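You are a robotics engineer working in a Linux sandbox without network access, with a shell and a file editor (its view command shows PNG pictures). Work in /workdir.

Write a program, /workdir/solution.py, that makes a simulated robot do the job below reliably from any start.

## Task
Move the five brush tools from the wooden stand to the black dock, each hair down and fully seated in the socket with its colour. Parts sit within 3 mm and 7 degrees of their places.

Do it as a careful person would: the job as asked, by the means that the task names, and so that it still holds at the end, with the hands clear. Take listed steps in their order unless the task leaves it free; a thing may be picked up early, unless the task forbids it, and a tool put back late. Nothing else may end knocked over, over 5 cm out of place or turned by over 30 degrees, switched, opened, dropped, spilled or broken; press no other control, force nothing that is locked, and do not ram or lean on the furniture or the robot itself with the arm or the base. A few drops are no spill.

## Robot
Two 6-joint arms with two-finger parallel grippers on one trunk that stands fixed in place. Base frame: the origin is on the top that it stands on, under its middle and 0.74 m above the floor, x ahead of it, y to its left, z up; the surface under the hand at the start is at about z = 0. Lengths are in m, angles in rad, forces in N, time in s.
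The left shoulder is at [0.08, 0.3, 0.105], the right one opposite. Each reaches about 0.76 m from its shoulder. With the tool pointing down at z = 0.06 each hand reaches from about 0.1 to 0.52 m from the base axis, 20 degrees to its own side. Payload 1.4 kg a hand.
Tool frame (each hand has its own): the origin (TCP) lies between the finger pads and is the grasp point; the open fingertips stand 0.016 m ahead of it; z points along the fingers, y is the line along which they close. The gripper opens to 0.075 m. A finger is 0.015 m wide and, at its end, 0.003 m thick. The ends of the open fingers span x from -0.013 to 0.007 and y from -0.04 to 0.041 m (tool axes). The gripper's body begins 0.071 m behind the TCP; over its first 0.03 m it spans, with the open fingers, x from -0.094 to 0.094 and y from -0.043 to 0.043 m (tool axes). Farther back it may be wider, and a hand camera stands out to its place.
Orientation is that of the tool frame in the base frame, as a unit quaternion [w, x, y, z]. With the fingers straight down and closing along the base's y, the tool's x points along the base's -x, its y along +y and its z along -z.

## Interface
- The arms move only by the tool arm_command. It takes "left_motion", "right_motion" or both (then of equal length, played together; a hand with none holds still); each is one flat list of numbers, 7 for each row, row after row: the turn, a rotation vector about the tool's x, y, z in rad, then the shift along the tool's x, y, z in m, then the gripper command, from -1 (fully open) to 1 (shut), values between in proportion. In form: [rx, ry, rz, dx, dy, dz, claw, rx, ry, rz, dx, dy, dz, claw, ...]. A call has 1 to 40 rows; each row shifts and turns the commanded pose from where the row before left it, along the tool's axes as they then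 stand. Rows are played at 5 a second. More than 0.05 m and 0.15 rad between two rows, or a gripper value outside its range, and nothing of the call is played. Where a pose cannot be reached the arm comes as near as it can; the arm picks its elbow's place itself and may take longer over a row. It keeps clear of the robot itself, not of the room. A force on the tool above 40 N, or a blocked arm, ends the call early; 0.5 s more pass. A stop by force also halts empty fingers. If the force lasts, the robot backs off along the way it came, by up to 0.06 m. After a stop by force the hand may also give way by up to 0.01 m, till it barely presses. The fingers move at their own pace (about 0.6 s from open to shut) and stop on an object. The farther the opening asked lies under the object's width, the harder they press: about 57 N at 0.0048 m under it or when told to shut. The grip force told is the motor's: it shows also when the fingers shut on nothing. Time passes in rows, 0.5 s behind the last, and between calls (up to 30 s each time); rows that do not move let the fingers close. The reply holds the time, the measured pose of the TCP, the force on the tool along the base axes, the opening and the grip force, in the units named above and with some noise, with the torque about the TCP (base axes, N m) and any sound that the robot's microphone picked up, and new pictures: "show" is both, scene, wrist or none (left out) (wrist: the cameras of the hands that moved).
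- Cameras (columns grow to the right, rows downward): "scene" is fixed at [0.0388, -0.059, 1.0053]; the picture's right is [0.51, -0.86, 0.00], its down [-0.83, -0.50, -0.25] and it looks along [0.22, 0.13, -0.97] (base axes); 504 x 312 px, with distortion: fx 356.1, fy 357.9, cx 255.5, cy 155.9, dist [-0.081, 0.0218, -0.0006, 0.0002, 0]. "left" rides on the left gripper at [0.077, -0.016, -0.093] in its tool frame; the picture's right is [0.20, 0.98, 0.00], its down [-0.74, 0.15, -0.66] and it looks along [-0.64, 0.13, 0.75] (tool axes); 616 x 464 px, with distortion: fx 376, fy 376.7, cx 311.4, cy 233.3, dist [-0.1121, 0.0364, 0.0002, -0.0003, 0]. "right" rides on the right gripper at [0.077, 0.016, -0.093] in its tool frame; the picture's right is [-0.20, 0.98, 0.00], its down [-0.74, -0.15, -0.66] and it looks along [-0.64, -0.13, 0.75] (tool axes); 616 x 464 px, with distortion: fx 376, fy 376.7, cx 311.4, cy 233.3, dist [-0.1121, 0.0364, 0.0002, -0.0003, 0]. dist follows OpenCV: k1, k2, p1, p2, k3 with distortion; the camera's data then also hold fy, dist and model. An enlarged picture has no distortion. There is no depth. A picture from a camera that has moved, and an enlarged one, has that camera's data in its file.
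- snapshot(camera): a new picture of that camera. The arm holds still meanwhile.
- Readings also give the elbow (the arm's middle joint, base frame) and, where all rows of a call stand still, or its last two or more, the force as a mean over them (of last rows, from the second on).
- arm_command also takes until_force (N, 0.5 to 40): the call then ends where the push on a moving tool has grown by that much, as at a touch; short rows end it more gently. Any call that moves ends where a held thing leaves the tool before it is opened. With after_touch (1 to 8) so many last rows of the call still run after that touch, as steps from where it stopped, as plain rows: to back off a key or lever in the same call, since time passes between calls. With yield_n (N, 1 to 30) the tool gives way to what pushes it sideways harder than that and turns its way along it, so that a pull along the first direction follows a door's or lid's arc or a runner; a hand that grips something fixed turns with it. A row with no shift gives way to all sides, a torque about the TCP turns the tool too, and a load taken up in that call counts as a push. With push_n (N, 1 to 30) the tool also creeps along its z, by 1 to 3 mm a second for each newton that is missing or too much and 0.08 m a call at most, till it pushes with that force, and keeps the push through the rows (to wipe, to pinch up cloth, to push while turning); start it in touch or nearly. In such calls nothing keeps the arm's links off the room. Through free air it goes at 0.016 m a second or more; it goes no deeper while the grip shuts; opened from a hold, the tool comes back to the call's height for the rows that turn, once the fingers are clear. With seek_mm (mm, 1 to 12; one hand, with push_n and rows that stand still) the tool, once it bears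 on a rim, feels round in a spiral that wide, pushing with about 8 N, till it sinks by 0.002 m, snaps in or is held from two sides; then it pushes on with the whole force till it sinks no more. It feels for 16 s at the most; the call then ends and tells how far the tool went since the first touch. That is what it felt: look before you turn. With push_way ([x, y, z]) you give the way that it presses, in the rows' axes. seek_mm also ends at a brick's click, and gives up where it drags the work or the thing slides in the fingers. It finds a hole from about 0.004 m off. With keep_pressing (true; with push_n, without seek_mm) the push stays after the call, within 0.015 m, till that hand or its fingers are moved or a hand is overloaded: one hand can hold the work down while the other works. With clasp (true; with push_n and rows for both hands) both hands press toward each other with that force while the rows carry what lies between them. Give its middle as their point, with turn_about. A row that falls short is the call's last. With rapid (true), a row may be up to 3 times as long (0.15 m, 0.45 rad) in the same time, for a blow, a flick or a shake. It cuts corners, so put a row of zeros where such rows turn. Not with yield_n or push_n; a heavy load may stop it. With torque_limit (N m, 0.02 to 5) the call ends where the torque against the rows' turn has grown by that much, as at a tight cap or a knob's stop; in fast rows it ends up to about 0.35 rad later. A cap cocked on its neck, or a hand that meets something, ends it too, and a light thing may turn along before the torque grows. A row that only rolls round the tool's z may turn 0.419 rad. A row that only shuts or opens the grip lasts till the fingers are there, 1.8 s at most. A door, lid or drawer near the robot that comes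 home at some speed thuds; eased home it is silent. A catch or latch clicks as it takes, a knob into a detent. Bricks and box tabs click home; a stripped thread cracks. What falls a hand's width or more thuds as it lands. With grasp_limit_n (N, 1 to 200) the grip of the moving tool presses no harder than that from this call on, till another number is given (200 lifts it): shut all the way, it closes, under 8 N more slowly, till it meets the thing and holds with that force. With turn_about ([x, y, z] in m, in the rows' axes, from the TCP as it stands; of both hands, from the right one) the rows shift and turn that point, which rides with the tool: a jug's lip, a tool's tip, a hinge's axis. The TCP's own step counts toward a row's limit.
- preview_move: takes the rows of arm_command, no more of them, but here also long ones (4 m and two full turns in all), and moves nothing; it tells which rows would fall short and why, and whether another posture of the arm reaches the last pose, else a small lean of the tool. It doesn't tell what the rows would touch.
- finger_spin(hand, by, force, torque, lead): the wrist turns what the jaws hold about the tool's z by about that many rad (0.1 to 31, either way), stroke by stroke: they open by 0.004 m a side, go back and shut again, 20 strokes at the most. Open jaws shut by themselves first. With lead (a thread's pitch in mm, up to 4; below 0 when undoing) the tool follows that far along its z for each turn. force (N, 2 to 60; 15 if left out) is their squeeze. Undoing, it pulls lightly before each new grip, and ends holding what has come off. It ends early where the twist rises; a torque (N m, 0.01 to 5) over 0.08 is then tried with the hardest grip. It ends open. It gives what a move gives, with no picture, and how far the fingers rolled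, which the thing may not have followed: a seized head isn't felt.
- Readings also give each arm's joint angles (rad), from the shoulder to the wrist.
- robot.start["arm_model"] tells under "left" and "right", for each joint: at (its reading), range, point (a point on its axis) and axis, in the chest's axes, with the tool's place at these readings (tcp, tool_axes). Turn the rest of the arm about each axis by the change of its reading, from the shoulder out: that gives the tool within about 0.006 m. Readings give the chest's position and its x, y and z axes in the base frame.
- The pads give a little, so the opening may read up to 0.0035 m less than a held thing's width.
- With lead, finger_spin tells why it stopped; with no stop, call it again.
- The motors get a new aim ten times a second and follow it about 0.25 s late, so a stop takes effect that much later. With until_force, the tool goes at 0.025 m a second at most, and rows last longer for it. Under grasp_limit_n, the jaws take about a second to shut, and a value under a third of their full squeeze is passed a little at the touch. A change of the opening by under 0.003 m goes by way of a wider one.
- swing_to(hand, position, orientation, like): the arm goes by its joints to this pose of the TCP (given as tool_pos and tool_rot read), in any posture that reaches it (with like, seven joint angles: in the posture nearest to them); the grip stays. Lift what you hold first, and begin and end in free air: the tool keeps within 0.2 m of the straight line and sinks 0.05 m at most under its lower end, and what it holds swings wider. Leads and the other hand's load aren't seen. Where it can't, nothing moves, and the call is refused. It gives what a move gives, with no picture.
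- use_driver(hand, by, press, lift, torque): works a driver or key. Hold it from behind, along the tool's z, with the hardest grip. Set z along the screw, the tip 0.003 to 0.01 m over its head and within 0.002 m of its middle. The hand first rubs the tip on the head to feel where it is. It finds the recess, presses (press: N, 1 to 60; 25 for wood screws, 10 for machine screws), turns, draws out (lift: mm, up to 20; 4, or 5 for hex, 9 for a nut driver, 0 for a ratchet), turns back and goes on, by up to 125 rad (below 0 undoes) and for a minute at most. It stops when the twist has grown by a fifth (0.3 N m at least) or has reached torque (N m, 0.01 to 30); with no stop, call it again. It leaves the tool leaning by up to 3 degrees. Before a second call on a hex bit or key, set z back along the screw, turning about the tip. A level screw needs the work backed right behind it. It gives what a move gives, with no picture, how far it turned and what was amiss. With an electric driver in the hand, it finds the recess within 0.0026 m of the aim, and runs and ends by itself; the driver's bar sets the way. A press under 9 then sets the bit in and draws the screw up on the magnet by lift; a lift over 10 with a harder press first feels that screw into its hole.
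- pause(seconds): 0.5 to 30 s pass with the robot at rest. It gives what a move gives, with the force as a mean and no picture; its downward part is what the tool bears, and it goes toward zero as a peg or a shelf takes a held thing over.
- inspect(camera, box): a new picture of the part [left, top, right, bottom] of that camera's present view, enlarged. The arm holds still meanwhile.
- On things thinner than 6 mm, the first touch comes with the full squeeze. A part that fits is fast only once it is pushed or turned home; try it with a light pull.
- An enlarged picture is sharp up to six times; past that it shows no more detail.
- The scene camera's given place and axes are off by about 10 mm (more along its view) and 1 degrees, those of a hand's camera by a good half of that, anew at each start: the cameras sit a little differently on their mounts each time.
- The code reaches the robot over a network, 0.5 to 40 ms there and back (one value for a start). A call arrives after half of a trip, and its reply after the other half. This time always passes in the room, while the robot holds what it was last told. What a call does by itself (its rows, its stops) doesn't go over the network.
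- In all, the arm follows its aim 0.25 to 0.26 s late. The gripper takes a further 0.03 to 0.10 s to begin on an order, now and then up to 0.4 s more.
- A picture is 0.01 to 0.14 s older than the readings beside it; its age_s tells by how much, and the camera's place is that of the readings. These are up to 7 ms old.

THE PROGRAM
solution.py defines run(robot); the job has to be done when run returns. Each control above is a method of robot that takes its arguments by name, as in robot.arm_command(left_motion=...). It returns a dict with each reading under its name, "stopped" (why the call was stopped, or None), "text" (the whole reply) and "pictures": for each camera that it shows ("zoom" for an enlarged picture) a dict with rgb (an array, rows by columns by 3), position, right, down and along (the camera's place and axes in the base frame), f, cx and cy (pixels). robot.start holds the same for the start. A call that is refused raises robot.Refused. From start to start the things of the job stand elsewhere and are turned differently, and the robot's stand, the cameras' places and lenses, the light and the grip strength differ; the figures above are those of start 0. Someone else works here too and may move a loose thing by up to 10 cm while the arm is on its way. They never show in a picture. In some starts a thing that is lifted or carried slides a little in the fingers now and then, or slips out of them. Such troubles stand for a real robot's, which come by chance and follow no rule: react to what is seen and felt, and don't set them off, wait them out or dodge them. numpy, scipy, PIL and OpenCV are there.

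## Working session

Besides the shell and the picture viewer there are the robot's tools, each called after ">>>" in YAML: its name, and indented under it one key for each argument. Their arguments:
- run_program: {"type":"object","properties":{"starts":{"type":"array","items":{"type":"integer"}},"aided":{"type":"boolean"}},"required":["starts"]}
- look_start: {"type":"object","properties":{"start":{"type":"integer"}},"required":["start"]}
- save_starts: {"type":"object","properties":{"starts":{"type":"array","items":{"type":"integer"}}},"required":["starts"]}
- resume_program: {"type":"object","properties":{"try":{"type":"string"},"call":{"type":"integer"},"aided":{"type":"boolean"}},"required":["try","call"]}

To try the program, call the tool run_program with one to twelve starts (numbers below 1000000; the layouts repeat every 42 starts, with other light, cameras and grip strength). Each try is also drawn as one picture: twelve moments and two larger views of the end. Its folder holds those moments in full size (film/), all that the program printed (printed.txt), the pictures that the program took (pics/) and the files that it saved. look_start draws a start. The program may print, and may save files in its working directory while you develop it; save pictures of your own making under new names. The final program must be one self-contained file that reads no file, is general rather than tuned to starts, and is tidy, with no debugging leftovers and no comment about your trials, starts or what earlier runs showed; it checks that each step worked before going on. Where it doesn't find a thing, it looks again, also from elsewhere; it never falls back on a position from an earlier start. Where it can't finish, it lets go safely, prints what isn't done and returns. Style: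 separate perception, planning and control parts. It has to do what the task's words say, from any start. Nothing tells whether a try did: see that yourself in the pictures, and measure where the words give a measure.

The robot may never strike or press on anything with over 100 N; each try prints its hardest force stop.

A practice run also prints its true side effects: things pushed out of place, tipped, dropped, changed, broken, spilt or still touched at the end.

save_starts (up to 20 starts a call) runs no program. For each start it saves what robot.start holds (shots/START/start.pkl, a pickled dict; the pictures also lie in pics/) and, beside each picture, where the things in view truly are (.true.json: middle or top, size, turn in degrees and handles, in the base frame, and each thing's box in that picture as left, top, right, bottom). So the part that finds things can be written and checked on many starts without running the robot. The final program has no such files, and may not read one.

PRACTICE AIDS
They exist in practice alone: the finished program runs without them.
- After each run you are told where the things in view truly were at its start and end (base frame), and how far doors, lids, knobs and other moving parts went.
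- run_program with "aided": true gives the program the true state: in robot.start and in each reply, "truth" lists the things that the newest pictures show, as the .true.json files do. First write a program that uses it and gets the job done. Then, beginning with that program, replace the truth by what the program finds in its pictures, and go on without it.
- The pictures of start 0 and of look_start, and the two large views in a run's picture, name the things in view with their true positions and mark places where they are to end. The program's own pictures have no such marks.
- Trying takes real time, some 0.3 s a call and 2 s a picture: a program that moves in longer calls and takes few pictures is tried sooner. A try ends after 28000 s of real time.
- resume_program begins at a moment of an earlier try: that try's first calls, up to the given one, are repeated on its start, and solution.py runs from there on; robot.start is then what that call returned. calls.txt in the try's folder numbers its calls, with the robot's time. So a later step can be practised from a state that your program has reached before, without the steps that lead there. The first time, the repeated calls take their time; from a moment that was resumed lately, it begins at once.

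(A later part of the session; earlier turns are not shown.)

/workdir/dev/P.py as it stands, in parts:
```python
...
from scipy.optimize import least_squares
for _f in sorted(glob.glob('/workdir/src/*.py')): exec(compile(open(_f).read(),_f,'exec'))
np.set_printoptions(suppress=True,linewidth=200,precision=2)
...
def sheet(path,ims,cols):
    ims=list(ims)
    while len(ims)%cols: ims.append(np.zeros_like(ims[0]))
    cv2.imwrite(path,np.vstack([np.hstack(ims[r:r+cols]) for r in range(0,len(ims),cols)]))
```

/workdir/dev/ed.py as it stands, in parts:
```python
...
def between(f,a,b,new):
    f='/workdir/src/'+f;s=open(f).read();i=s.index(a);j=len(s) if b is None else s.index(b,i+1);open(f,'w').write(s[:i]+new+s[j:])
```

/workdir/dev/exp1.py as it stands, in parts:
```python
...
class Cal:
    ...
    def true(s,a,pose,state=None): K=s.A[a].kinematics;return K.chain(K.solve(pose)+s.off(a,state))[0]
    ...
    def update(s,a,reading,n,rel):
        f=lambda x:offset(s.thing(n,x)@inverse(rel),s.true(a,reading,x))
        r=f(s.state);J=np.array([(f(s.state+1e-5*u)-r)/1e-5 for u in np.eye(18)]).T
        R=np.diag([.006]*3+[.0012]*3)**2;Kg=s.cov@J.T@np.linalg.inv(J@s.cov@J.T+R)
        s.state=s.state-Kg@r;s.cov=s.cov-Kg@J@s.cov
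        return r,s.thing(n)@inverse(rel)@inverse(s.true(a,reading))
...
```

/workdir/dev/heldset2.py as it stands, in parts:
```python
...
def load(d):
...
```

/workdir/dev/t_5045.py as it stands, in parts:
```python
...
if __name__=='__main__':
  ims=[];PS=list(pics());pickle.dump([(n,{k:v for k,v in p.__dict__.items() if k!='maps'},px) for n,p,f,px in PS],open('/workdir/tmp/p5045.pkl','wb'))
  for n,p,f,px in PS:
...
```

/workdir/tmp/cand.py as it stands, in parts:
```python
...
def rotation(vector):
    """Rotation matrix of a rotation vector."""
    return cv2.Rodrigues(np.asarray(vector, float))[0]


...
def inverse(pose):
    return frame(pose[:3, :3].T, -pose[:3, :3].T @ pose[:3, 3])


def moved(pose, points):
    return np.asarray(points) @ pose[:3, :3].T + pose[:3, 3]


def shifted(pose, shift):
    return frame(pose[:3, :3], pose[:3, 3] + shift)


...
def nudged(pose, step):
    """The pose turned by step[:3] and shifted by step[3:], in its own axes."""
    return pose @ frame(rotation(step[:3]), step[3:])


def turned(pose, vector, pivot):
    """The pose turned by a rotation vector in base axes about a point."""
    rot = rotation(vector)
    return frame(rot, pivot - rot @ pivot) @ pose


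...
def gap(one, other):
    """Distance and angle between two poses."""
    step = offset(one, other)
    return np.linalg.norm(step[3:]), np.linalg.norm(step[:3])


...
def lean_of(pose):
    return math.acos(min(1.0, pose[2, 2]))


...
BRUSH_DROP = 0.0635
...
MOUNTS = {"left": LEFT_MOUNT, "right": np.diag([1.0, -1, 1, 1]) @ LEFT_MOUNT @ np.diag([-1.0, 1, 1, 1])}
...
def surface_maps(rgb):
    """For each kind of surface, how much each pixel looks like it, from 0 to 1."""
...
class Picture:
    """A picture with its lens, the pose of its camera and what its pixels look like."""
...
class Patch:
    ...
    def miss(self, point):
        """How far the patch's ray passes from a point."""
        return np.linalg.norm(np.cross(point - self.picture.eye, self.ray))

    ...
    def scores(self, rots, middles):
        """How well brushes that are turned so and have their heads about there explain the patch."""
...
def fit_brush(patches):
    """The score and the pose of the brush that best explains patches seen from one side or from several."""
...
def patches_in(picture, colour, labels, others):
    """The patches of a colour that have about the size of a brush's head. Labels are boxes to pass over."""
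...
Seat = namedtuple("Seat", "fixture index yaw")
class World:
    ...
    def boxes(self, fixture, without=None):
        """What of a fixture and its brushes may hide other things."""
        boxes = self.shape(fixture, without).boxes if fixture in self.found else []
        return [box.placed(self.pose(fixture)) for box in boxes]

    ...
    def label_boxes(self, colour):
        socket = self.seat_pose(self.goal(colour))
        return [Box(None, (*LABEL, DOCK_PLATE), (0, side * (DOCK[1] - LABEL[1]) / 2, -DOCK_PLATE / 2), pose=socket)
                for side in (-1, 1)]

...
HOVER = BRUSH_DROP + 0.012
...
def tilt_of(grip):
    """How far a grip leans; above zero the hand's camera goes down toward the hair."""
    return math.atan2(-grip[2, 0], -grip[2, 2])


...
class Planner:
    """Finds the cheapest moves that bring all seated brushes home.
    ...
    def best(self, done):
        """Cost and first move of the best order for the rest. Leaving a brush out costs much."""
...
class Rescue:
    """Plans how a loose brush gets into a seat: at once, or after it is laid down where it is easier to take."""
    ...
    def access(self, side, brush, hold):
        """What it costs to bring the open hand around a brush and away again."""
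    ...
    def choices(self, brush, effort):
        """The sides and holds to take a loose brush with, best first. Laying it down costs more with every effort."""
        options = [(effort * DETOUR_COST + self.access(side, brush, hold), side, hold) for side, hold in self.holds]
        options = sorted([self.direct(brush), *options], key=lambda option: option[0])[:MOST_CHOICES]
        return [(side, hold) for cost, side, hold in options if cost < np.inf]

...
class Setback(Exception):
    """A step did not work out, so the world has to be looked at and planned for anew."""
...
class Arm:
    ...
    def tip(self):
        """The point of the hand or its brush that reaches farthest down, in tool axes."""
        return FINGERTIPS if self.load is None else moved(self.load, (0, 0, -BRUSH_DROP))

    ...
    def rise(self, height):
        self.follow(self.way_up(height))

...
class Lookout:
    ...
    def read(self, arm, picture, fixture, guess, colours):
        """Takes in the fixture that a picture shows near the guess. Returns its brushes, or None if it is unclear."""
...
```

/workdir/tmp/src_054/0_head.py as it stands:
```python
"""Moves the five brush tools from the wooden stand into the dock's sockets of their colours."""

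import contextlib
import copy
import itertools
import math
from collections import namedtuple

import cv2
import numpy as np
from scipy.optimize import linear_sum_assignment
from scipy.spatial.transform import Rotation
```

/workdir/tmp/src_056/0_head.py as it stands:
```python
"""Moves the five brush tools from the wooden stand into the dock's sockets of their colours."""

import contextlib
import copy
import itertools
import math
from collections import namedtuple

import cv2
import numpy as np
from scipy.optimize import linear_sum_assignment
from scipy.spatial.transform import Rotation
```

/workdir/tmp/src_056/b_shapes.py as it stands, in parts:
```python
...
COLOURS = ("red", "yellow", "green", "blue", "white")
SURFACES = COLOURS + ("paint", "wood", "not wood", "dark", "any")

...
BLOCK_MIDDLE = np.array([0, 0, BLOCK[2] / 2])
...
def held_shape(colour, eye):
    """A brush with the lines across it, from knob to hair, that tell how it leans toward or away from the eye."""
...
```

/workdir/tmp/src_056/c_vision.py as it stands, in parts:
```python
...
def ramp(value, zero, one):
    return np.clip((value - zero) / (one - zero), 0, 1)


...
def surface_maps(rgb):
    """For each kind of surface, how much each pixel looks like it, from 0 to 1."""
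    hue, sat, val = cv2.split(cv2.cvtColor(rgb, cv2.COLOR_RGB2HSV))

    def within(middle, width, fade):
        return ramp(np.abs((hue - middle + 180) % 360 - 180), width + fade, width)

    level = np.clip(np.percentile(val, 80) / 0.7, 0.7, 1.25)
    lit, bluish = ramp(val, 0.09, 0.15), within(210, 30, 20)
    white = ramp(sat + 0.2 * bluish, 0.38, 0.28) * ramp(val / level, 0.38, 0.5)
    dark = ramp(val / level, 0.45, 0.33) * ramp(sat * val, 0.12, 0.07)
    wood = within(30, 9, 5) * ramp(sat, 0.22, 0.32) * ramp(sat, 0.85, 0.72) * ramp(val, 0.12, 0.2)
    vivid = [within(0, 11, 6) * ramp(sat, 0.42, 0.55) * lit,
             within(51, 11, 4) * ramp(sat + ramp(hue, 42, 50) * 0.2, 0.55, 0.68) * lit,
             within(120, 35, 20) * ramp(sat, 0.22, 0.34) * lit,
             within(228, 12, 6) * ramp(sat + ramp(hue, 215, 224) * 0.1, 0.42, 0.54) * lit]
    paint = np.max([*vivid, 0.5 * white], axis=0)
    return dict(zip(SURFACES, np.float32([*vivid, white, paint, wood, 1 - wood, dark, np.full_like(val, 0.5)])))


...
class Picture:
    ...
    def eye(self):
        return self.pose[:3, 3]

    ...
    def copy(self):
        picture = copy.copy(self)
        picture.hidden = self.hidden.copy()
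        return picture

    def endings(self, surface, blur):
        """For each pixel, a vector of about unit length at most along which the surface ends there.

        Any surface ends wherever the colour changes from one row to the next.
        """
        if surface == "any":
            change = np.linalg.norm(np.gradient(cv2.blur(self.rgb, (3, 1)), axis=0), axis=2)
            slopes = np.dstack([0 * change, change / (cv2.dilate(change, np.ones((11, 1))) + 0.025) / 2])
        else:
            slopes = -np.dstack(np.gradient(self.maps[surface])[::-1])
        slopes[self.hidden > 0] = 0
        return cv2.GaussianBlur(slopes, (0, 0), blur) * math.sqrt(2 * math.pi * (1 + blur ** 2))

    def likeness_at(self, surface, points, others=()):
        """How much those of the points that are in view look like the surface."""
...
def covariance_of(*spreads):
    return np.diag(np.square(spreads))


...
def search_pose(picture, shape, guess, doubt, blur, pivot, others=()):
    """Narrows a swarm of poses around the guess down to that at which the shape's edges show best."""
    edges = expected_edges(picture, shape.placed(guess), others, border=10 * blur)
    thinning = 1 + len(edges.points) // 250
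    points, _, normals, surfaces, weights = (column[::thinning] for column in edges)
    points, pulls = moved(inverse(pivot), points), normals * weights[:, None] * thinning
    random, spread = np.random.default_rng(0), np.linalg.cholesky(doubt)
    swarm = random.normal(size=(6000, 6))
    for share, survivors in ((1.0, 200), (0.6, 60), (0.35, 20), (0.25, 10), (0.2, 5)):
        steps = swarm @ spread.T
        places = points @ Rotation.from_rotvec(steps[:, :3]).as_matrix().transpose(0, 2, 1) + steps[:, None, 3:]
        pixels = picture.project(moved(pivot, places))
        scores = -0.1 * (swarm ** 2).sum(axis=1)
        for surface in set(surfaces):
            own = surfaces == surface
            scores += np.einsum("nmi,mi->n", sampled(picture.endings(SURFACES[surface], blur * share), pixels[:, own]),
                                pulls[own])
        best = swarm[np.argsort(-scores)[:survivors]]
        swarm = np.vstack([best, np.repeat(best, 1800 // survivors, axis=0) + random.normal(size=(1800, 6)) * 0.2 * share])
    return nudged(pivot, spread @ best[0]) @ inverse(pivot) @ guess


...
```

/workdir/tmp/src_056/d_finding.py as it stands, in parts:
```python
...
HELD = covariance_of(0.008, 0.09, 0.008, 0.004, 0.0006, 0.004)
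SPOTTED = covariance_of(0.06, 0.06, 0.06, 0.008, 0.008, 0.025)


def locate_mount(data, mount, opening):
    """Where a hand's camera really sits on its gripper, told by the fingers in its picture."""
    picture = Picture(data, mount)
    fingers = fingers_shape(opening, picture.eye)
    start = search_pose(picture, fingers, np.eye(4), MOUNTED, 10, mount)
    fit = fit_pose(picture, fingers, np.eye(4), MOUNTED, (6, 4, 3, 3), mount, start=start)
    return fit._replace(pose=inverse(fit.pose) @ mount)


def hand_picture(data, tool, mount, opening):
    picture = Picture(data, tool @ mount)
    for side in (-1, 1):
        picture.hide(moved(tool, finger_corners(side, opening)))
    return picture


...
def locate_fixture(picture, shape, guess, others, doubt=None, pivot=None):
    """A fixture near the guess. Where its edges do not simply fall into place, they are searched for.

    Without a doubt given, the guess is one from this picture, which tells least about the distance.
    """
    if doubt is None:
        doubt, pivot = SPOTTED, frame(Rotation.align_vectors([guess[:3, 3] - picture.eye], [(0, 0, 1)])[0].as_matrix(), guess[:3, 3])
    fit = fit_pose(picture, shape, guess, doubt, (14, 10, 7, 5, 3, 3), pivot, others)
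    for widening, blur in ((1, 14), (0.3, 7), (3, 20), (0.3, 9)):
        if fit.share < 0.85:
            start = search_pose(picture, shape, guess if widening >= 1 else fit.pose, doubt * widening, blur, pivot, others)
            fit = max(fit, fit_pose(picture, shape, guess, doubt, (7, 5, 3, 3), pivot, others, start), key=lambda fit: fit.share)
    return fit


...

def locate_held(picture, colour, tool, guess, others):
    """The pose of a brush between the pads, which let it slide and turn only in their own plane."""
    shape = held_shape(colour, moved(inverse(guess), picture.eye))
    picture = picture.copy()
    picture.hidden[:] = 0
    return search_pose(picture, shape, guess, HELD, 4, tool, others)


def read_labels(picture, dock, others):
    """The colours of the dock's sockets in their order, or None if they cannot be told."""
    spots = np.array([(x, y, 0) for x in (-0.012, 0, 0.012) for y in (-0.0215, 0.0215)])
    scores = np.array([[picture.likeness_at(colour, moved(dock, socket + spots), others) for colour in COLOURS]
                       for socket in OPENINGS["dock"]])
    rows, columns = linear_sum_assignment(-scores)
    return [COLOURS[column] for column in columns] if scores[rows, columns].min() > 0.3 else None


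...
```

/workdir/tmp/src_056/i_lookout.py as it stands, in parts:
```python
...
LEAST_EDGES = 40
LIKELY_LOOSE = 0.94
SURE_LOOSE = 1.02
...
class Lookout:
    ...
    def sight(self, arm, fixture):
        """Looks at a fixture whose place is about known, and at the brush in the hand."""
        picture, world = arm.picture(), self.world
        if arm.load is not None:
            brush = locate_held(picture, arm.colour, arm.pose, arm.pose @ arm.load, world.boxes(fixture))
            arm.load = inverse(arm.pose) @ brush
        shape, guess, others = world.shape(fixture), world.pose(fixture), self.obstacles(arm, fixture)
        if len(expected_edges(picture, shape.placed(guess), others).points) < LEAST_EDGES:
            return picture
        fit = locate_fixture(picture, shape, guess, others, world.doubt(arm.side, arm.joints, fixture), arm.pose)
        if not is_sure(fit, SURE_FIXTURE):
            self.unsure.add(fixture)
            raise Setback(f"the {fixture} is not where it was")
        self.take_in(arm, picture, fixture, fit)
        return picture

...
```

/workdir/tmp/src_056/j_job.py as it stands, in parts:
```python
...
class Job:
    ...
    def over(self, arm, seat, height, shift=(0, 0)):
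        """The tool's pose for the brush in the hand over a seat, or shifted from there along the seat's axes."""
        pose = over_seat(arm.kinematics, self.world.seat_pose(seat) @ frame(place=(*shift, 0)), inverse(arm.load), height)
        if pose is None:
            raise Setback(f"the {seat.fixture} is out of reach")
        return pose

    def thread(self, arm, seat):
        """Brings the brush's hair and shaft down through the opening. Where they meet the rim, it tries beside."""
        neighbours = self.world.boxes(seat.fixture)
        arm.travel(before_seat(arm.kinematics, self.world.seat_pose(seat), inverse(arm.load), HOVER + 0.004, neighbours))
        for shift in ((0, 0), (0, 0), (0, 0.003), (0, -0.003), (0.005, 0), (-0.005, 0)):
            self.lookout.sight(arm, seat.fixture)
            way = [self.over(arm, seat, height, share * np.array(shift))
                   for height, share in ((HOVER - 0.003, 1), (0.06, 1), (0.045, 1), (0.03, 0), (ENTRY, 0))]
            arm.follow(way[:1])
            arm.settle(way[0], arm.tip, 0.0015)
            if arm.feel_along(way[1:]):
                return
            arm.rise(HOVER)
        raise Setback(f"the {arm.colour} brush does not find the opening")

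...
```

View /workdir/tmp/v.png

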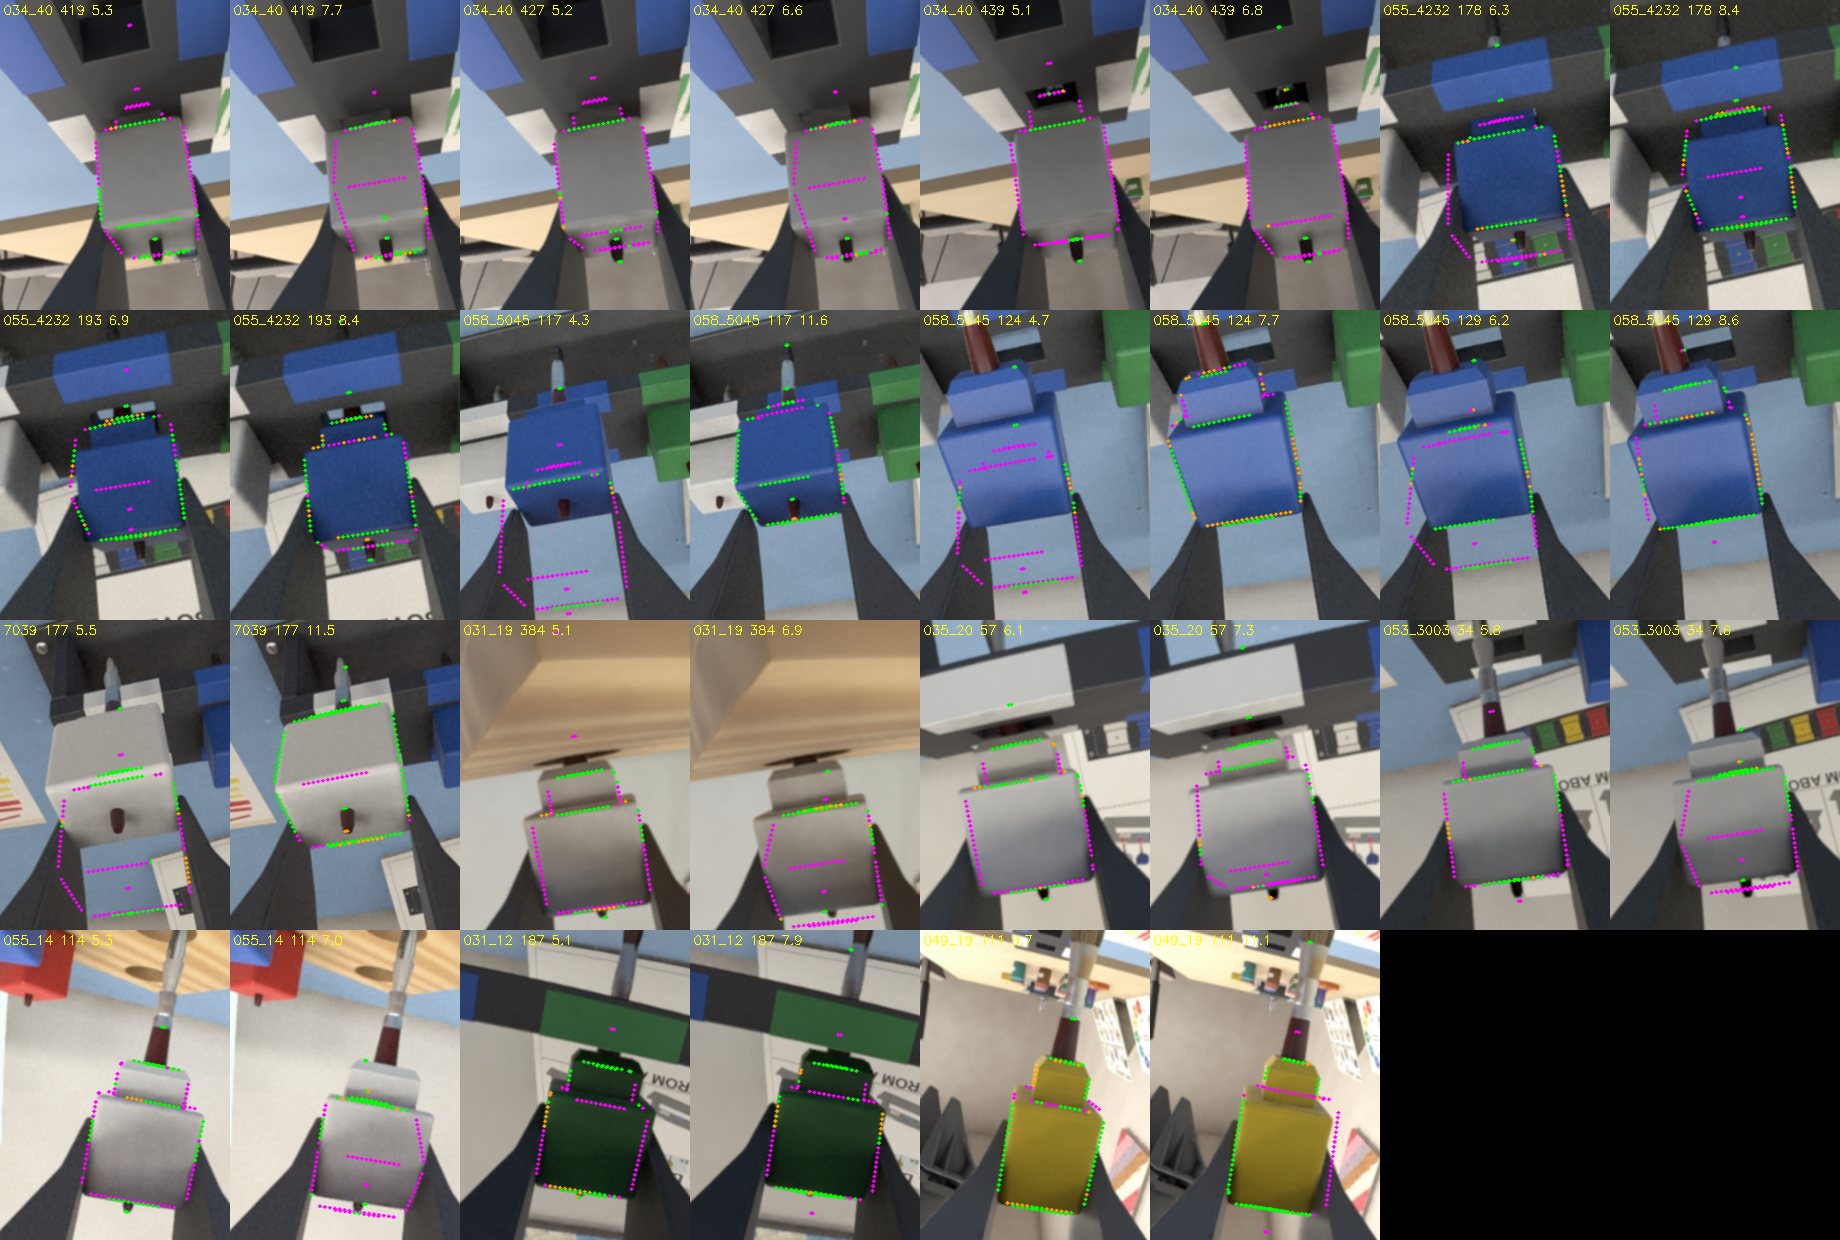

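```bash
cd /workdir/dev; cat ed.py; python - <<'E'
import re
def sub(f,a,b):
    f='/workdir/src/'+f;s=open(f).read();assert s.count(a)==1,(f,a,s.count(a));open(f,'w').write(s.replace(a,b))
sub('b_shapes.py','SURFACES = COLOURS + ("paint", "wood"','SURFACES = COLOURS + ("shaded", "paint", "wood"')
sub('c_vision.py','''    white = ramp(sat + 0.2 * bluish, 0.38, 0.28) * ramp(val / level, 0.38, 0.5)
''','''    colourless = ramp(sat + 0.2 * bluish, 0.38, 0.28)
    white, shaded = (colourless * ramp(val / level, *span) for span in ((0.38, 0.5), (0.26, 0.4)))
''')
sub('c_vision.py','[*vivid, white, paint,','[*vivid, white, shaded, paint,')
sub('c_vision.py','''    def endings(self''','''    def in_shade(self):
        """A copy in which grey counts as white."""
        picture = self.copy()
        picture.maps = {**self.maps, "white": self.maps["shaded"]}
        return picture

    def endings(self''')
sub('c_vision.py','''down to that at which the shape's edges show best."""''','''until the shape's edges show best. Returns a score and that pose."""''')
sub('c_vision.py','''    return nudged(pivot, spread @ best[0])''','''    return scores.max(), nudged(pivot, spread @ best[0])''')
sub('d_finding.py','start = search_pose(picture, fingers','_, start = search_pose(picture, fingers')
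sub('d_finding.py','start = search_pose(picture, shape, guess if','_, start = search_pose(picture, shape, guess if')
sub('d_finding.py','''SPOTTED =''','''SLID = covariance_of(0.008, 0.15, 0.008, 0.008, 0.0006, 0.008)
SPOTTED =''')
sub('d_finding.py','''def locate_held(picture, colour, tool, guess, others):
    """The pose of a brush between the pads, which let it slide and turn only in their own plane."""
    shape = held_shape(colour, moved(inverse(guess), picture.eye))
    picture = picture.copy()
    picture.hidden[:] = 0
    return search_pose(picture, shape, guess, HELD, 4, tool, others)
''','''def match_held(picture, colour, tool, others, guess, doubt=HELD, blur=4):
    """The score and the pose of a brush between the pads, which let it slide and turn only in their own plane."""
    shape = held_shape(colour, moved(inverse(guess), picture.eye))
    score, pose = search_pose(picture, shape, guess, doubt, blur, tool, others)
    return score + 6 * picture.likeness_at(colour, moved(pose, [point for point, _ in shape.spots]), others), pose


def locate_held(picture, colour, tool, guess, others):
    """The pose of the brush in a hand: near the guess, unless it clearly shows farther out or turned."""
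    picture = picture.in_shade()
    picture.hidden[:] = 0
    match = functools.partial(match_held, picture, colour, tool, others)
    score, pose = match(guess)
    options = [(score + CLEAR_LEAD, pose)]
    for turn in (0, -0.45, 0.45, -0.9, 0.9) if score < SURE_HELD else ():
        seed = turned(shifted(guess, -0.012 * guess[:3, 2]), turn * tool[:3, 1], moved(tool, (0, 0, 0.01)))
        options.append(match(match(seed, SLID, 6)[1]))
    return max(options, key=lambda option: option[0])[1]
''')
sub('d_finding.py','''

def locate_mount''','''
SURE_HELD = 13.0
CLEAR_LEAD = 4.0


def locate_mount''')
sub('0_head.py','import itertools','import functools\nimport itertools')
E
cat > t_held4.py <<'E'
from P import *
import P
from multiprocessing import Pool
cv2.setNumThreads(1)
S=pickle.load(open('/workdir/tmp/held3.pkl','rb'));OLD=pickle.load(open('/workdir/tmp/held3r.pkl','rb'))
def pic(s): return hand_picture(s['data'],np.eye(4),s['mount'],s['op'])
mh=P.match_held;LOG=[]
def spy(*a,**k):
    r=mh(*a,**k);LOG.append(r);return r
P.match_held=spy
def job(i):
    s=S[i];LOG.clear();pose=P.locate_held(pic(s),s['c'],np.eye(4),s['guess'],[]);return pose,[LOG[0]]+LOG[2::2]
if __name__=='__main__':
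    t=time.time();R=Pool(2).map(job,range(len(S)),4);pickle.dump(R,open('/workdir/tmp/h4.pkl','wb'));print(time.time()-t,'wide',sum(len(r[1])>1 for r in R))
    ln=lambda s,p:np.degrees(lean_of(s['tool']@p))
    for s,(pose,r) in zip(S,R):
        b=max(r[1:],key=lambda x:x[0]) if r[1:] else (0,0)
        if b[0]>r[0][0]+2.3: print(s['run'],s['n'],s['c'],'local %.1f lead %.1f'%(r[0][0],b[0]-r[0][0]),'lean true',s['tilt'],'loc %.0f oth %.0f'%(ln(s,r[0][1]),ln(s,b[1])),((moved(b[1],BLOCK_MIDDLE)-moved(s['guess'],BLOCK_MIDDLE))*1e3).round())
    E=np.array([(abs(ln(s,o[0])-s['tilt']),abs(ln(s,r[0])-s['tilt'])) for s,o,r in zip(S,OLD,R) if s['c']=='white' and s['run']!='7039']);print(len(E),E.mean(0),np.percentile(E,[50,90,95,99],axis=0).T)
E
time python t_held4.py
```

```text
def sub(f,a,b):
    f='/workdir/src/'+f;s=open(f).read();assert s.count(a)==1,(f,a,s.count(a));open(f,'w').write(s.replace(a,b))
def between(f,a,b,new):
    f='/workdir/src/'+f;s=open(f).read();i=s.index(a);j=len(s) if b is None else s.index(b,i+1);open(f,'w').write(s[:i]+new+s[j:])
212.65219020843506 wide 88
026_start31 79 white local 9.2 lead 2.6 lean true 0 loc 1 oth 49 [-4.  0. -0.]
029_start38 92 yellow local 11.4 lead 2.6 lean true 1 loc 2 oth 1 [11.  0. 11.]
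031_start19 368 white local 8.9 lead 3.5 lean true 2 loc 1 oth 38 [18.  0.  7.]
031_start29 358 green local 11.9 lead 2.4 lean true 3 loc 3 oth 26 [-1. -0. -2.]
049_start18 320 red local 13.0 lead 2.4 lean true 4 loc 1 oth 21 [-4. -0. -2.]
053_start3003 34 white local 9.3 lead 2.6 lean true 1 loc 5 oth 46 [-6. -0.  5.]
055_start1020 570 white local 9.6 lead 3.1 lean true 1 loc 0 oth 31 [ 0. -0. 21.]
055_start4232 178 blue local 10.8 lead 3.5 lean true 18 loc 2 oth 11 [ 1. -0. 20.]
058_start5045 117 blue local 5.0 lead 12.5 lean true 1 loc 1 oth 1 [ 8. -1. 28.]
058_start5045 124 blue local 6.2 lead 7.5 lean true 63 loc 1 oth 57 [22. -1. 20.]
058_start5045 129 blue local 10.7 lead 4.0 lean true 60 loc 7 oth 27 [13. -0. 13.]
058_start5045 133 blue local 10.6 lead 4.0 lean true 67 loc 10 oth 34 [ 5.  0. 10.]
058_start5045 139 blue local 11.7 lead 2.6 lean true 71 loc 7 oth 37 [3. 1. 4.]
7039 177 white local 7.7 lead 9.8 lean true 0 loc 8 oth 10 [11. -0. 17.]
7039 188 white local 8.7 lead 8.9 lean true 0 loc 0 oth 9 [11. -0. 17.]
7039 215 white local 9.9 lead 8.2 lean true 0 loc 5 oth 10 [12. -0. 16.]
7039 255 white local 8.8 lead 9.0 lean true 0 loc 0 oth 9 [11. -0. 17.]
7039 301 white local 8.8 lead 8.8 lean true 0 loc 0 oth 9 [11. -0. 17.]
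7039 346 white local 8.7 lead 8.7 lean true 0 loc 0 oth 9 [11. -0. 16.]
302 [0.87 0.78] [[0.56 1.63 2.31 6.27]
 [0.49 1.52 2.43 5.08]]
real	3m33.644s
user	6m37.101s
sys	0m19.111s
```

```bash
cd /workdir/dev; sed -i 's/^CLEAR_LEAD = 4.0/CLEAR_LEAD = 4.5/' ../src/d_finding.py; cat > t_held5.py <<'E'
from t_held4 import *
R=pickle.load(open('/workdir/tmp/h4.pkl','rb'))
def job2(i):
    s=S[i];rng=np.random.default_rng(i);true=R[i][0];d=rng.uniform(0.008,0.028);a=rng.normal()*0.25;tn=rng.normal()*0.12
    g=turned(shifted(true,d*(rotation([0,a,0])@true[:3,2])),(0,tn,0),np.zeros(3));LOG.clear()
    pose=P.locate_held(pic(s),s['c'],np.eye(4),g,[]);r=[LOG[0]]+LOG[2::2];tip=lambda q:moved(q,(0,0,-BRUSH_DROP))
    b=max(r[1:],key=lambda x:x[0]) if r[1:] else r[0]
    return s['c'],round(d*1e3),round(np.degrees(tn)),round(np.degrees(tilt_of(inverse(true)))),*(round(np.linalg.norm(tip(q)-tip(true))*1e3) for q in(pose,r[0][1],b[1])),round(r[0][0],1),round(b[0]-r[0][0],1)
if __name__=='__main__':
    I=[i for i in range(0,950,8)];O=Pool(2).map(job2,I,2)
    for o in sorted(O,key=lambda o:o[1]):
        if o[4]>4: print('%s slide %d turn %d tilt %d | err %d (local %d wide %d) score %.1f lead %.1f'%o)
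    print(len(O),sum(o[4]>4 for o in O),sum(o[5]>4 for o in O),sum(o[6]>4 for o in O))
E
time python t_held5.py
```

```text
red slide 10 turn 1 tilt 46 | err 6 (local 6 wide 6) score 13.5 lead 0.0
white slide 11 turn 0 tilt 43 | err 12 (local 12 wide 26) score 12.7 lead 0.8
yellow slide 11 turn -2 tilt 43 | err 9 (local 9 wide 9) score 14.5 lead 0.0
white slide 14 turn 1 tilt 30 | err 12 (local 12 wide 0) score 13.0 lead 3.3
yellow slide 15 turn -1 tilt 48 | err 7 (local 7 wide 7) score 12.6 lead 3.1
yellow slide 16 turn 1 tilt 50 | err 7 (local 7 wide 9) score 12.0 lead 3.7
white slide 16 turn -12 tilt 59 | err 27 (local 27 wide 58) score 8.3 lead 1.6
blue slide 16 turn 9 tilt 23 | err 29 (local 30 wide 29) score 8.2 lead 6.0
green slide 16 turn -3 tilt 16 | err 19 (local 19 wide 0) score 11.4 lead 4.3
white slide 17 turn 11 tilt 20 | err 13 (local 13 wide 0) score 12.1 lead 4.4
green slide 19 turn 7 tilt 48 | err 7 (local 11 wide 7) score 5.9 lead 7.3
white slide 19 turn -7 tilt 40 | err 9 (local 9 wide 0) score 8.9 lead 4.3
green slide 19 turn 8 tilt 65 | err 23 (local 23 wide 69) score 4.8 lead 4.0
yellow slide 19 turn -4 tilt 23 | err 13 (local 13 wide 13) score 13.4 lead 0.0
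blue slide 20 turn -16 tilt 41 | err 6 (local 9 wide 6) score 10.1 lead 4.7
green slide 21 turn 4 tilt 13 | err 27 (local 27 wide 2) score 4.9 lead 0.2
yellow slide 26 turn 9 tilt 63 | err 13 (local 13 wide 46) score 10.0 lead 4.4
red slide 26 turn -7 tilt 70 | err 33 (local 32 wide 33) score 4.0 lead 11.0
yellow slide 27 turn -10 tilt 63 | err 23 (local 33 wide 23) score 3.7 lead 11.4
white slide 27 turn 7 tilt 57 | err 28 (local 28 wide 67) score 7.9 lead 2.7
119 20 79 17
real	1m43.683s
user	3m14.907s
sys	0m8.665s
```

```bash
cd /workdir/dev; python - <<'E'
from ed import *
between('d_finding.py','    score, pose = match(guess)\n','def read_labels','''    options = [match(guess)]
    for slide, turn in SLIDES if options[0][0] < SURE_HELD else ():
        seed = turned(shifted(guess, -slide * guess[:3, 2]), turn * tool[:3, 1], moved(tool, (0, 0, 0.01)))
        score, pose = match(match(seed, SLID, 6)[1])
        options.append((score - 2 - 4.5 * gap(guess, pose)[1], pose))
    return max(options, key=lambda option: option[0])[1]


''')
sub('d_finding.py','''SURE_HELD = 13.0
CLEAR_LEAD = 4.5
''','''SURE_HELD = 14.5
SLIDES = [(0.008, 0), (0.022, 0), *((0.014, turn) for turn in (-0.9, -0.45, 0.45, 0.9))]  # where else a held brush is sought
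''')
E
cat > t_held6.py <<'E'
from t_held4 import *
R=pickle.load(open('/workdir/tmp/h4.pkl','rb'))
def job2(i):
    s=S[i];rng=np.random.default_rng(i);true=R[i][0];d=rng.uniform(0.008,0.028);a=rng.normal()*0.25;tn=rng.normal()*0.12
    g=turned(shifted(true,d*(rotation([0,a,0])@true[:3,2])),(0,tn,0),np.zeros(3));LOG.clear()
    pose=P.locate_held(pic(s),s['c'],np.eye(4),g,[]);return i,g,true,[LOG[0]]+LOG[2::2]
if __name__=='__main__':
    I=[i for i,r in enumerate(R) if r[1][0][0]<14.5];print(len(I),flush=True)
    with Pool(2) as p: A=p.map(job,I,2);B=p.map(job2,range(0,950,8),2)
    pickle.dump((I,A,B),open('/workdir/tmp/h6.pkl','wb'))
E
time python t_held6.py; cat > t_held7.py <<'E'
from t_held4 import *
I,A,B=pickle.load(open('/workdir/tmp/h6.pkl','rb'));tip=lambda q:moved(q,(0,0,-BRUSH_DROP));ln=lambda s,p:np.degrees(lean_of(s['tool']@p))
def pick(r,g,a,b): return max([r[0]]+[(x-a-b*gap(g,q)[1],q) for x,q in r[1:]],key=lambda o:o[0])[1]
for a,b in((4.5,0),(2,4.5),(1.5,4.5),(1,6),(2.5,4),(3,3)):
    print(a,b,'synthetic bad',sum(np.linalg.norm(tip(pick(r,g,a,b))-tip(t))>0.004 for i,g,t,r in B))
    for i,(_,r) in zip(I,A):
        s=S[i];q=pick(r,s['guess'],a,b)
        if q is not r[0][1] and s['run']!='7039': print('    ',s['run'],s['n'],s['c'],'%.1f'%r[0][0],'lean true',s['tilt'],'loc %.0f oth %.0f'%(ln(s,r[0][1]),ln(s,q)),((moved(q,BLOCK_MIDDLE)-moved(s['guess'],BLOCK_MIDDLE))*1e3).round())
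E
python t_held7.py
```

```text
209
4.5 0 synthetic bad 20
     058_start5045 117 blue 5.0 lean true 1 loc 1 oth 1 [ 8. -1. 28.]
     058_start5045 124 blue 6.2 lean true 63 loc 1 oth 61 [22. -1. 19.]
2 4.5 synthetic bad 15
     026_start18 93 yellow 13.9 lean true 0 loc 2 oth 15 [-3. -0. -1.]
     029_start38 92 yellow 11.4 lean true 1 loc 2 oth 1 [11.  0. 11.]
     055_start4232 178 blue 10.8 lean true 18 loc 2 oth 11 [ 1. -0. 20.]
     058_start5045 117 blue 5.0 lean true 1 loc 1 oth 1 [ 8. -1. 28.]
     058_start5045 124 blue 6.2 lean true 63 loc 1 oth 13 [10. -2. 25.]
     058_start5045 129 blue 10.7 lean true 60 loc 7 oth 2 [18.  0. 13.]
1.5 4.5 synthetic bad 14
     026_start18 93 yellow 13.9 lean true 0 loc 2 oth 15 [-3. -0. -1.]
     026_start33 290 yellow 13.8 lean true 2 loc 1 oth 14 [-3. -1. -1.]
     029_start38 92 yellow 11.4 lean true 1 loc 2 oth 1 [11.  0. 11.]
     035_start20 78 white 10.6 lean true 1 loc 4 oth 2 [34.  2. 10.]
     055_start1020 570 white 9.6 lean true 1 loc 0 oth 2 [11.  0.  7.]
     055_start4232 178 blue 10.8 lean true 18 loc 2 oth 11 [ 1. -0. 20.]
     058_start5045 117 blue 5.0 lean true 1 loc 1 oth 1 [ 8. -1. 28.]
     058_start5045 124 blue 6.2 lean true 63 loc 1 oth 13 [10. -2. 25.]
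     058_start5045 129 blue 10.7 lean true 60 loc 7 oth 2 [18.  0. 13.]
1 6 synthetic bad 14
     026_start18 93 yellow 13.9 lean true 0 loc 2 oth 15 [-3. -0. -1.]
     026_start33 290 yellow 13.8 lean true 2 loc 1 oth 14 [-3. -1. -1.]
     029_start38 92 yellow 11.4 lean true 1 loc 2 oth 1 [11.  0. 11.]
     035_start20 49 white 10.8 lean true 2 loc 2 oth 3 [31.  1. 10.]
     035_start20 78 white 10.6 lean true 1 loc 4 oth 2 [34.  2. 10.]
     049_start17 148 red 13.3 lean true 1 loc 2 oth 5 [-1.  0. -2.]
     049_start19 115 yellow 13.4 lean true 4 loc 3 oth 1 [-6.  1.  5.]
     055_start1020 570 white 9.6 lean true 1 loc 0 oth 2 [11.  0.  7.]
     055_start3003 185 red 12.0 lean true 5 loc 1 oth 1 [-7.  2.  6.]
     055_start4232 178 blue 10.8 lean true 18 loc 2 oth 11 [ 1. -0. 20.]
     058_start5045 117 blue 5.0 lean true 1 loc 1 oth 1 [ 8. -1. 28.]
     058_start5045 124 blue 6.2 lean true 63 loc 1 oth 13 [10. -2. 25.]
     058_start5045 129 blue 10.7 lean true 60 loc 7 oth 2 [18.  0. 13.]
     058_start5045 139 blue 11.7 lean true 71 loc 7 oth 10 [-12.  -1.  31.]
2.5 4 synthetic bad 16
     055_start4232 178 blue 10.8 lean true 18 loc 2 oth 11 [ 1. -0. 20.]
     058_start5045 117 blue 5.0 lean true 1 loc 1 oth 1 [ 8. -1. 28.]
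     058_start5045 124 blue 6.2 lean true 63 loc 1 oth 13 [10. -2. 25.]
     058_start5045 129 blue 10.7 lean true 60 loc 7 oth 2 [18.  0. 13.]
3 3 synthetic bad 15
     058_start5045 117 blue 5.0 lean true 1 loc 1 oth 1 [ 8. -1. 28.]
     058_start5045 124 blue 6.2 lean true 63 loc 1 oth 13 [10. -2. 25.]
     058_start5045 129 blue 10.7 lean true 60 loc 7 oth 2 [18.  0. 13.]
real	8m12.274s
user	14m4.771s
sys	0m39.218s
```

```bash
cd /workdir/dev; python - <<'E'
from ed import *
between('d_finding.py','    options = [match(guess)]\n','def read_labels','''    score, pose = match(guess)
    if score > SURE_HELD:
        return pose
    slid, pads = shifted(guess, -0.014 * guess[:3, 2]), moved(tool, (0, 0, 0.01))
    seeds = [match(turned(slid, turn * tool[:3, 1], pads), SLID, 6)[1] for turn in np.linspace(-0.9, 0.9, 5)]
    best, other = max(map(match, seeds), key=lambda option: option[0])
    return other if best > score + 3 + 2 * gap(guess, other)[1] else pose


''')
between('d_finding.py','SURE_HELD = 14.5','\n\ndef locate_mount','SURE_HELD = 13.5\n')
sub('i_lookout.py','''            brush = locate_held(picture, arm.colour, arm.pose, arm.pose @ arm.load, world.boxes(fixture))
            arm.load = inverse(arm.pose) @ brush
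''','''            before = arm.pose @ arm.load
            brush = locate_held(picture, arm.colour, arm.pose, before, world.boxes(fixture))
            arm.load = inverse(arm.pose) @ brush
            if np.greater(gap(before, brush), FAR_SLID).any():
                raise Setback(f"the {arm.colour} brush has slid far in the fingers")
''')
sub('i_lookout.py','LIKELY_LOOSE =','FAR_SLID = (0.013, 0.3)  # a shift or turn in the fingers that calls for a new plan\nLIKELY_LOOSE =')
sub('j_job.py','''            self.lookout.sight(arm, seat.fixture)
            way = [self.over(arm, seat, height, share''','''            self.lookout.sight(arm, seat.fixture)
            arm.rise(HOVER - 0.003)
            way = [self.over(arm, seat, height, share''')
E
sed -n 1,16p ../src/d_finding.py
python - <<'E'
import sys;sys.path.insert(0,'/workdir/dev')
from t_held4 import *
I,A,B=pickle.load(open('/workdir/tmp/h6.pkl','rb'));tip=lambda q:moved(q,(0,0,-BRUSH_DROP));ln=lambda s,p:np.degrees(lean_of(s['tool']@p))
def pick(r,g):
    if r[0][0]>13.5: return r[0][1]
    b=max(r[1:],key=lambda o:o[0]);return b[1] if b[0]>r[0][0]+3+2*gap(g,b[1])[1] else r[0][1]
print(sum(np.linalg.norm(tip(pick(r,g))-tip(t))>0.004 for i,g,t,r in B))
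for i,(_,r) in zip(I,A):
    s=S[i];q=pick(r,s['guess'])
    if q is not r[0][1]: print('    ',s['run'],s['n'],s['c'],'%.1f'%r[0][0],'lean true',s['tilt'],'loc %.0f oth %.0f'%(ln(s,r[0][1]),ln(s,q)),((moved(q,BLOCK_MIDDLE)-moved(s['guess'],BLOCK_MIDDLE))*1e3).round())
R=pickle.load(open('/workdir/tmp/h4.pkl','rb'));G=np.array([gap(s['guess'],r[1][0][1]) for s,r in zip(S,R)]);print(np.percentile(G*(1e3,1),[50,90,99,100],axis=0))
E
```

```text
# ---------------------------------------------------------------- perception: finding things

# How far things may be off from where they are expected: turns, then shifts.
MOUNTED = covariance_of(0.015, 0.015, 0.015, 0.005, 0.005, 0.009)
SEATED = covariance_of(0.005, 0.005, 0.15, 0.001, 0.001, 0.0005)
ABOUT_SEATED = covariance_of(0.03, 0.03, 0.15, 0.004, 0.004, 0.003)
ASKEW = covariance_of(0.05, 0.05, 0.05, 0.001, 0.001, 0.006)
HELD = covariance_of(0.008, 0.09, 0.008, 0.004, 0.0006, 0.004)
SLID = covariance_of(0.008, 0.15, 0.008, 0.008, 0.0006, 0.008)
SPOTTED = covariance_of(0.06, 0.06, 0.06, 0.008, 0.008, 0.025)

SURE_HELD = 13.5


def locate_mount(data, mount, opening):
    """Where a hand's camera really sits on its gripper, told by the fingers in its picture."""
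18
     055_start4232 178 blue 10.8 lean true 18 loc 2 oth 11 [ 1. -0. 20.]
     058_start5045 117 blue 5.0 lean true 1 loc 1 oth 1 [ 8. -1. 28.]
     058_start5045 124 blue 6.2 lean true 63 loc 1 oth 61 [22. -1. 19.]
     7039 177 white 7.7 lean true 0 loc 8 oth 10 [11. -0. 17.]
     7039 188 white 8.7 lean true 0 loc 0 oth 10 [11. -0. 17.]
     7039 215 white 9.9 lean true 0 loc 5 oth 10 [12. -0. 17.]
     7039 255 white 8.8 lean true 0 loc 0 oth 9 [11. -0. 17.]
     7039 301 white 8.8 lean true 0 loc 0 oth 9 [11. -0. 17.]
     7039 346 white 8.7 lean true 0 loc 0 oth 9 [11. -0. 17.]
[[ 0.91  0.01]
 [ 3.5   0.06]
 [ 9.33  0.14]
 [15.04  0.29]]
```

```bash
cd /workdir/dev; cat loosetest.py | head -40; cat > t_5045b.py <<'E'
from t_5045 import *
PS=[]
for n,d,px in pickle.load(open('/workdir/tmp/p5045.pkl','rb')):
    p=Picture.__new__(Picture);p.__dict__.update(d);p.maps=surface_maps(p.rgb);PS.append((n,p.in_shade(),px))
ims=[];good=[]
for n,p,px in PS:
    al=patches_in(p,'white',w.label_boxes('white'),others);ps=[q for q in al if q.miss(np.array([0.31,-0.27,0.02]))<0.03]
    F=[fit_brush([q]) for q in ps];good+=[q for q,f in zip(ps,F) if f[0]>0.85]
    print(n,len(al),[(round(s,2),b[:3,3].round(3).tolist(),b[:3,2].round(2).tolist()) for s,b in F])
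    M=np.float32([[2,0,130-2*px[0]],[0,2,130-2*px[1]]]);a=cv2.warpAffine(np.uint8(np.clip(p.rgb[:,:,::-1],0,1)*255),M,(260,260));cv2.putText(a,n,(3,14),0,.5,(0,255,255),1)
    if n in('178','180','183','185','189','192','228','256','288'): ims.append(np.hstack([a,cv2.warpAffine(np.uint8(p.maps['white']*255),M,(260,260))[...,None].repeat(3,2)]))
sheet('/workdir/tmp/v.png',ims,3)
if len(good)>1:
    s,b=fit_brush(good[:3]);print(s,b.round(3),moved(b,(0,0,-.011)).round(3));pickle.dump(b,open('/workdir/tmp/b5045.pkl','wb'))
    w.seats['blue']=Seat('dock',3,0.);pl=Planner(w,MOUNTS,[]);R=Rescue(pl,'white')
    for side,h in R.choices(b,1)[:5]: print(side,h.kind,round(np.degrees(tilt_of(h.grip))),R.access(side,b,h),(b@h.grip)[:3,2].round(2))
E
python t_5045b.py
```

```text
from P import *
import P
from multiprocessing import Pool
def cases():
    C=[]
    for f in sorted(glob.glob('/workdir/runs/0[12][65]*/drops.pkl')):
        O=pickle.load(open(f,'rb'));G={}
        for o in O: G.setdefault(o['colour'],[]).append(o)
        for c,L in G.items():
            tr=[o['truth'][0] for o in L if o['truth']]
            if not tr or tr[-1]['tilt']==0: continue
            L=[o for o in L if not o['truth'] or np.linalg.norm(np.subtract(o['truth'][0]['centre'],tr[-1]['centre']))<0.003]
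            C.append((f.split('/')[3],c,tr[-1],L))
    return C
C=cases()
def setup(o,c):
    w=World({});w.state=o['state'];w.seats=o['seats'];w.labels=list(COLOURS);w.found={'stand','dock'}
    return hand_picture(o['data'],o['tool'],o['mount'],o['op']),w,w.boxes('stand')+w.boxes('dock')
def crop(p,c,pose,txt,at=None):
    im=(p.rgb[:,:,::-1]**0.8*255).astype(np.uint8).copy()
    if pose is not None:
        for s_,e_,*_ in head_shape(c).placed(pose).edges(p.eye): cv2.line(im,*[tuple(np.int32(p.project(x))) for x in(s_,e_)],(255,0,255),1)
        cv2.line(im,*[tuple(np.int32(p.project(moved(pose,(0,0,z))))) for z in(-.012,-.0635)],(0,255,255),1)
    u,v=np.clip(np.int32(p.project(pose[:3,3] if at is None else at)),80,p.size-80);im=im[v-80:v+80,u-80:u+80].copy();cv2.putText(im,txt,(2,14),0,.45,(0,0,255),1);return im
def one(k):
    run,c,tr,L=C[k];cen=np.array(tr['centre']);true=[];false=[];t0=time.time();n=0
    for o in L:
        p,w,oth=setup(o,c);ps=patches_in(p,c,w.label_boxes(c),oth);n+=len(ps);S=[(fit_brush([q]),q) for q in ps]
        near=[x for x in S if x[1].miss(cen)<0.04];best=max(near,key=lambda x:x[0][0]) if near else None
        if best: true.append(best)
        false+=[x for x in S if x is not best]
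    for i,x in enumerate(false):
        if x[0][0]>0.98: cv2.imwrite('/workdir/tmp/F%.3f_%d.png'%(x[0][0],k),crop(x[1].picture,c,x[0][1],'%d %s %.2f'%(k,c[0],x[0][0])))
    FJ=[]
    for n_ in():
      for g in itertools.combinations([x[1] for x in false if x[0][0]>0.85],n_):
        if len({id(q.picture) for q in g})==n_:
            X=crossing(g)
            if max(q.miss(X) for q in g)<0.01 and -0.01<X[2]<0.17: FJ.append((round(fit_brush(g)[0],2),n_,k,c[0],np.round(X,2).tolist()))
    out=dict(k=k,c=c,tr=tr,single=[x[0][0] for x in true],false=[x[0][0] for x in false],dt=(time.time()-t0)/max(n,1),views=len(L),joint=None,FJ=FJ)
178 2 [(np.float64(0.93), [0.302, -0.286, 0.058], [0.38, 0.48, -0.79])]
180 2 [(np.float64(1.04), [0.303, -0.285, 0.047], [0.4, 0.51, -0.76])]
183 3 [(np.float64(1.06), [0.31, -0.284, 0.018], [0.62, 0.79, 0.0])]
185 2 [(np.float64(1.04), [0.302, -0.284, 0.043], [0.61, 0.65, -0.46])]
189 1 [(np.float64(0.64), [0.301, -0.277, 0.025], [0.41, 0.54, -0.73])]
192 3 [(np.float64(1.07), [0.306, -0.254, 0.046], [0.22, -0.77, -0.59])]
196 4 []
198 2 []
228 2 []
245 2 []
247 2 []
250 2 []
254 1 []
256 2 []
266 2 []
268 2 []
271 1 []
288 3 [(np.float64(1.1), [0.308, -0.282, 0.018], [0.67, 0.75, -0.0])]
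292 3 []
294 1 []
0.9757170642969978 [[-0.   -0.77  0.63  0.31]
 [-0.    0.63  0.77 -0.28]
 [-1.   -0.    0.    0.02]
 [ 0.    0.    0.    1.  ]] [ 0.3  -0.29  0.02]
```

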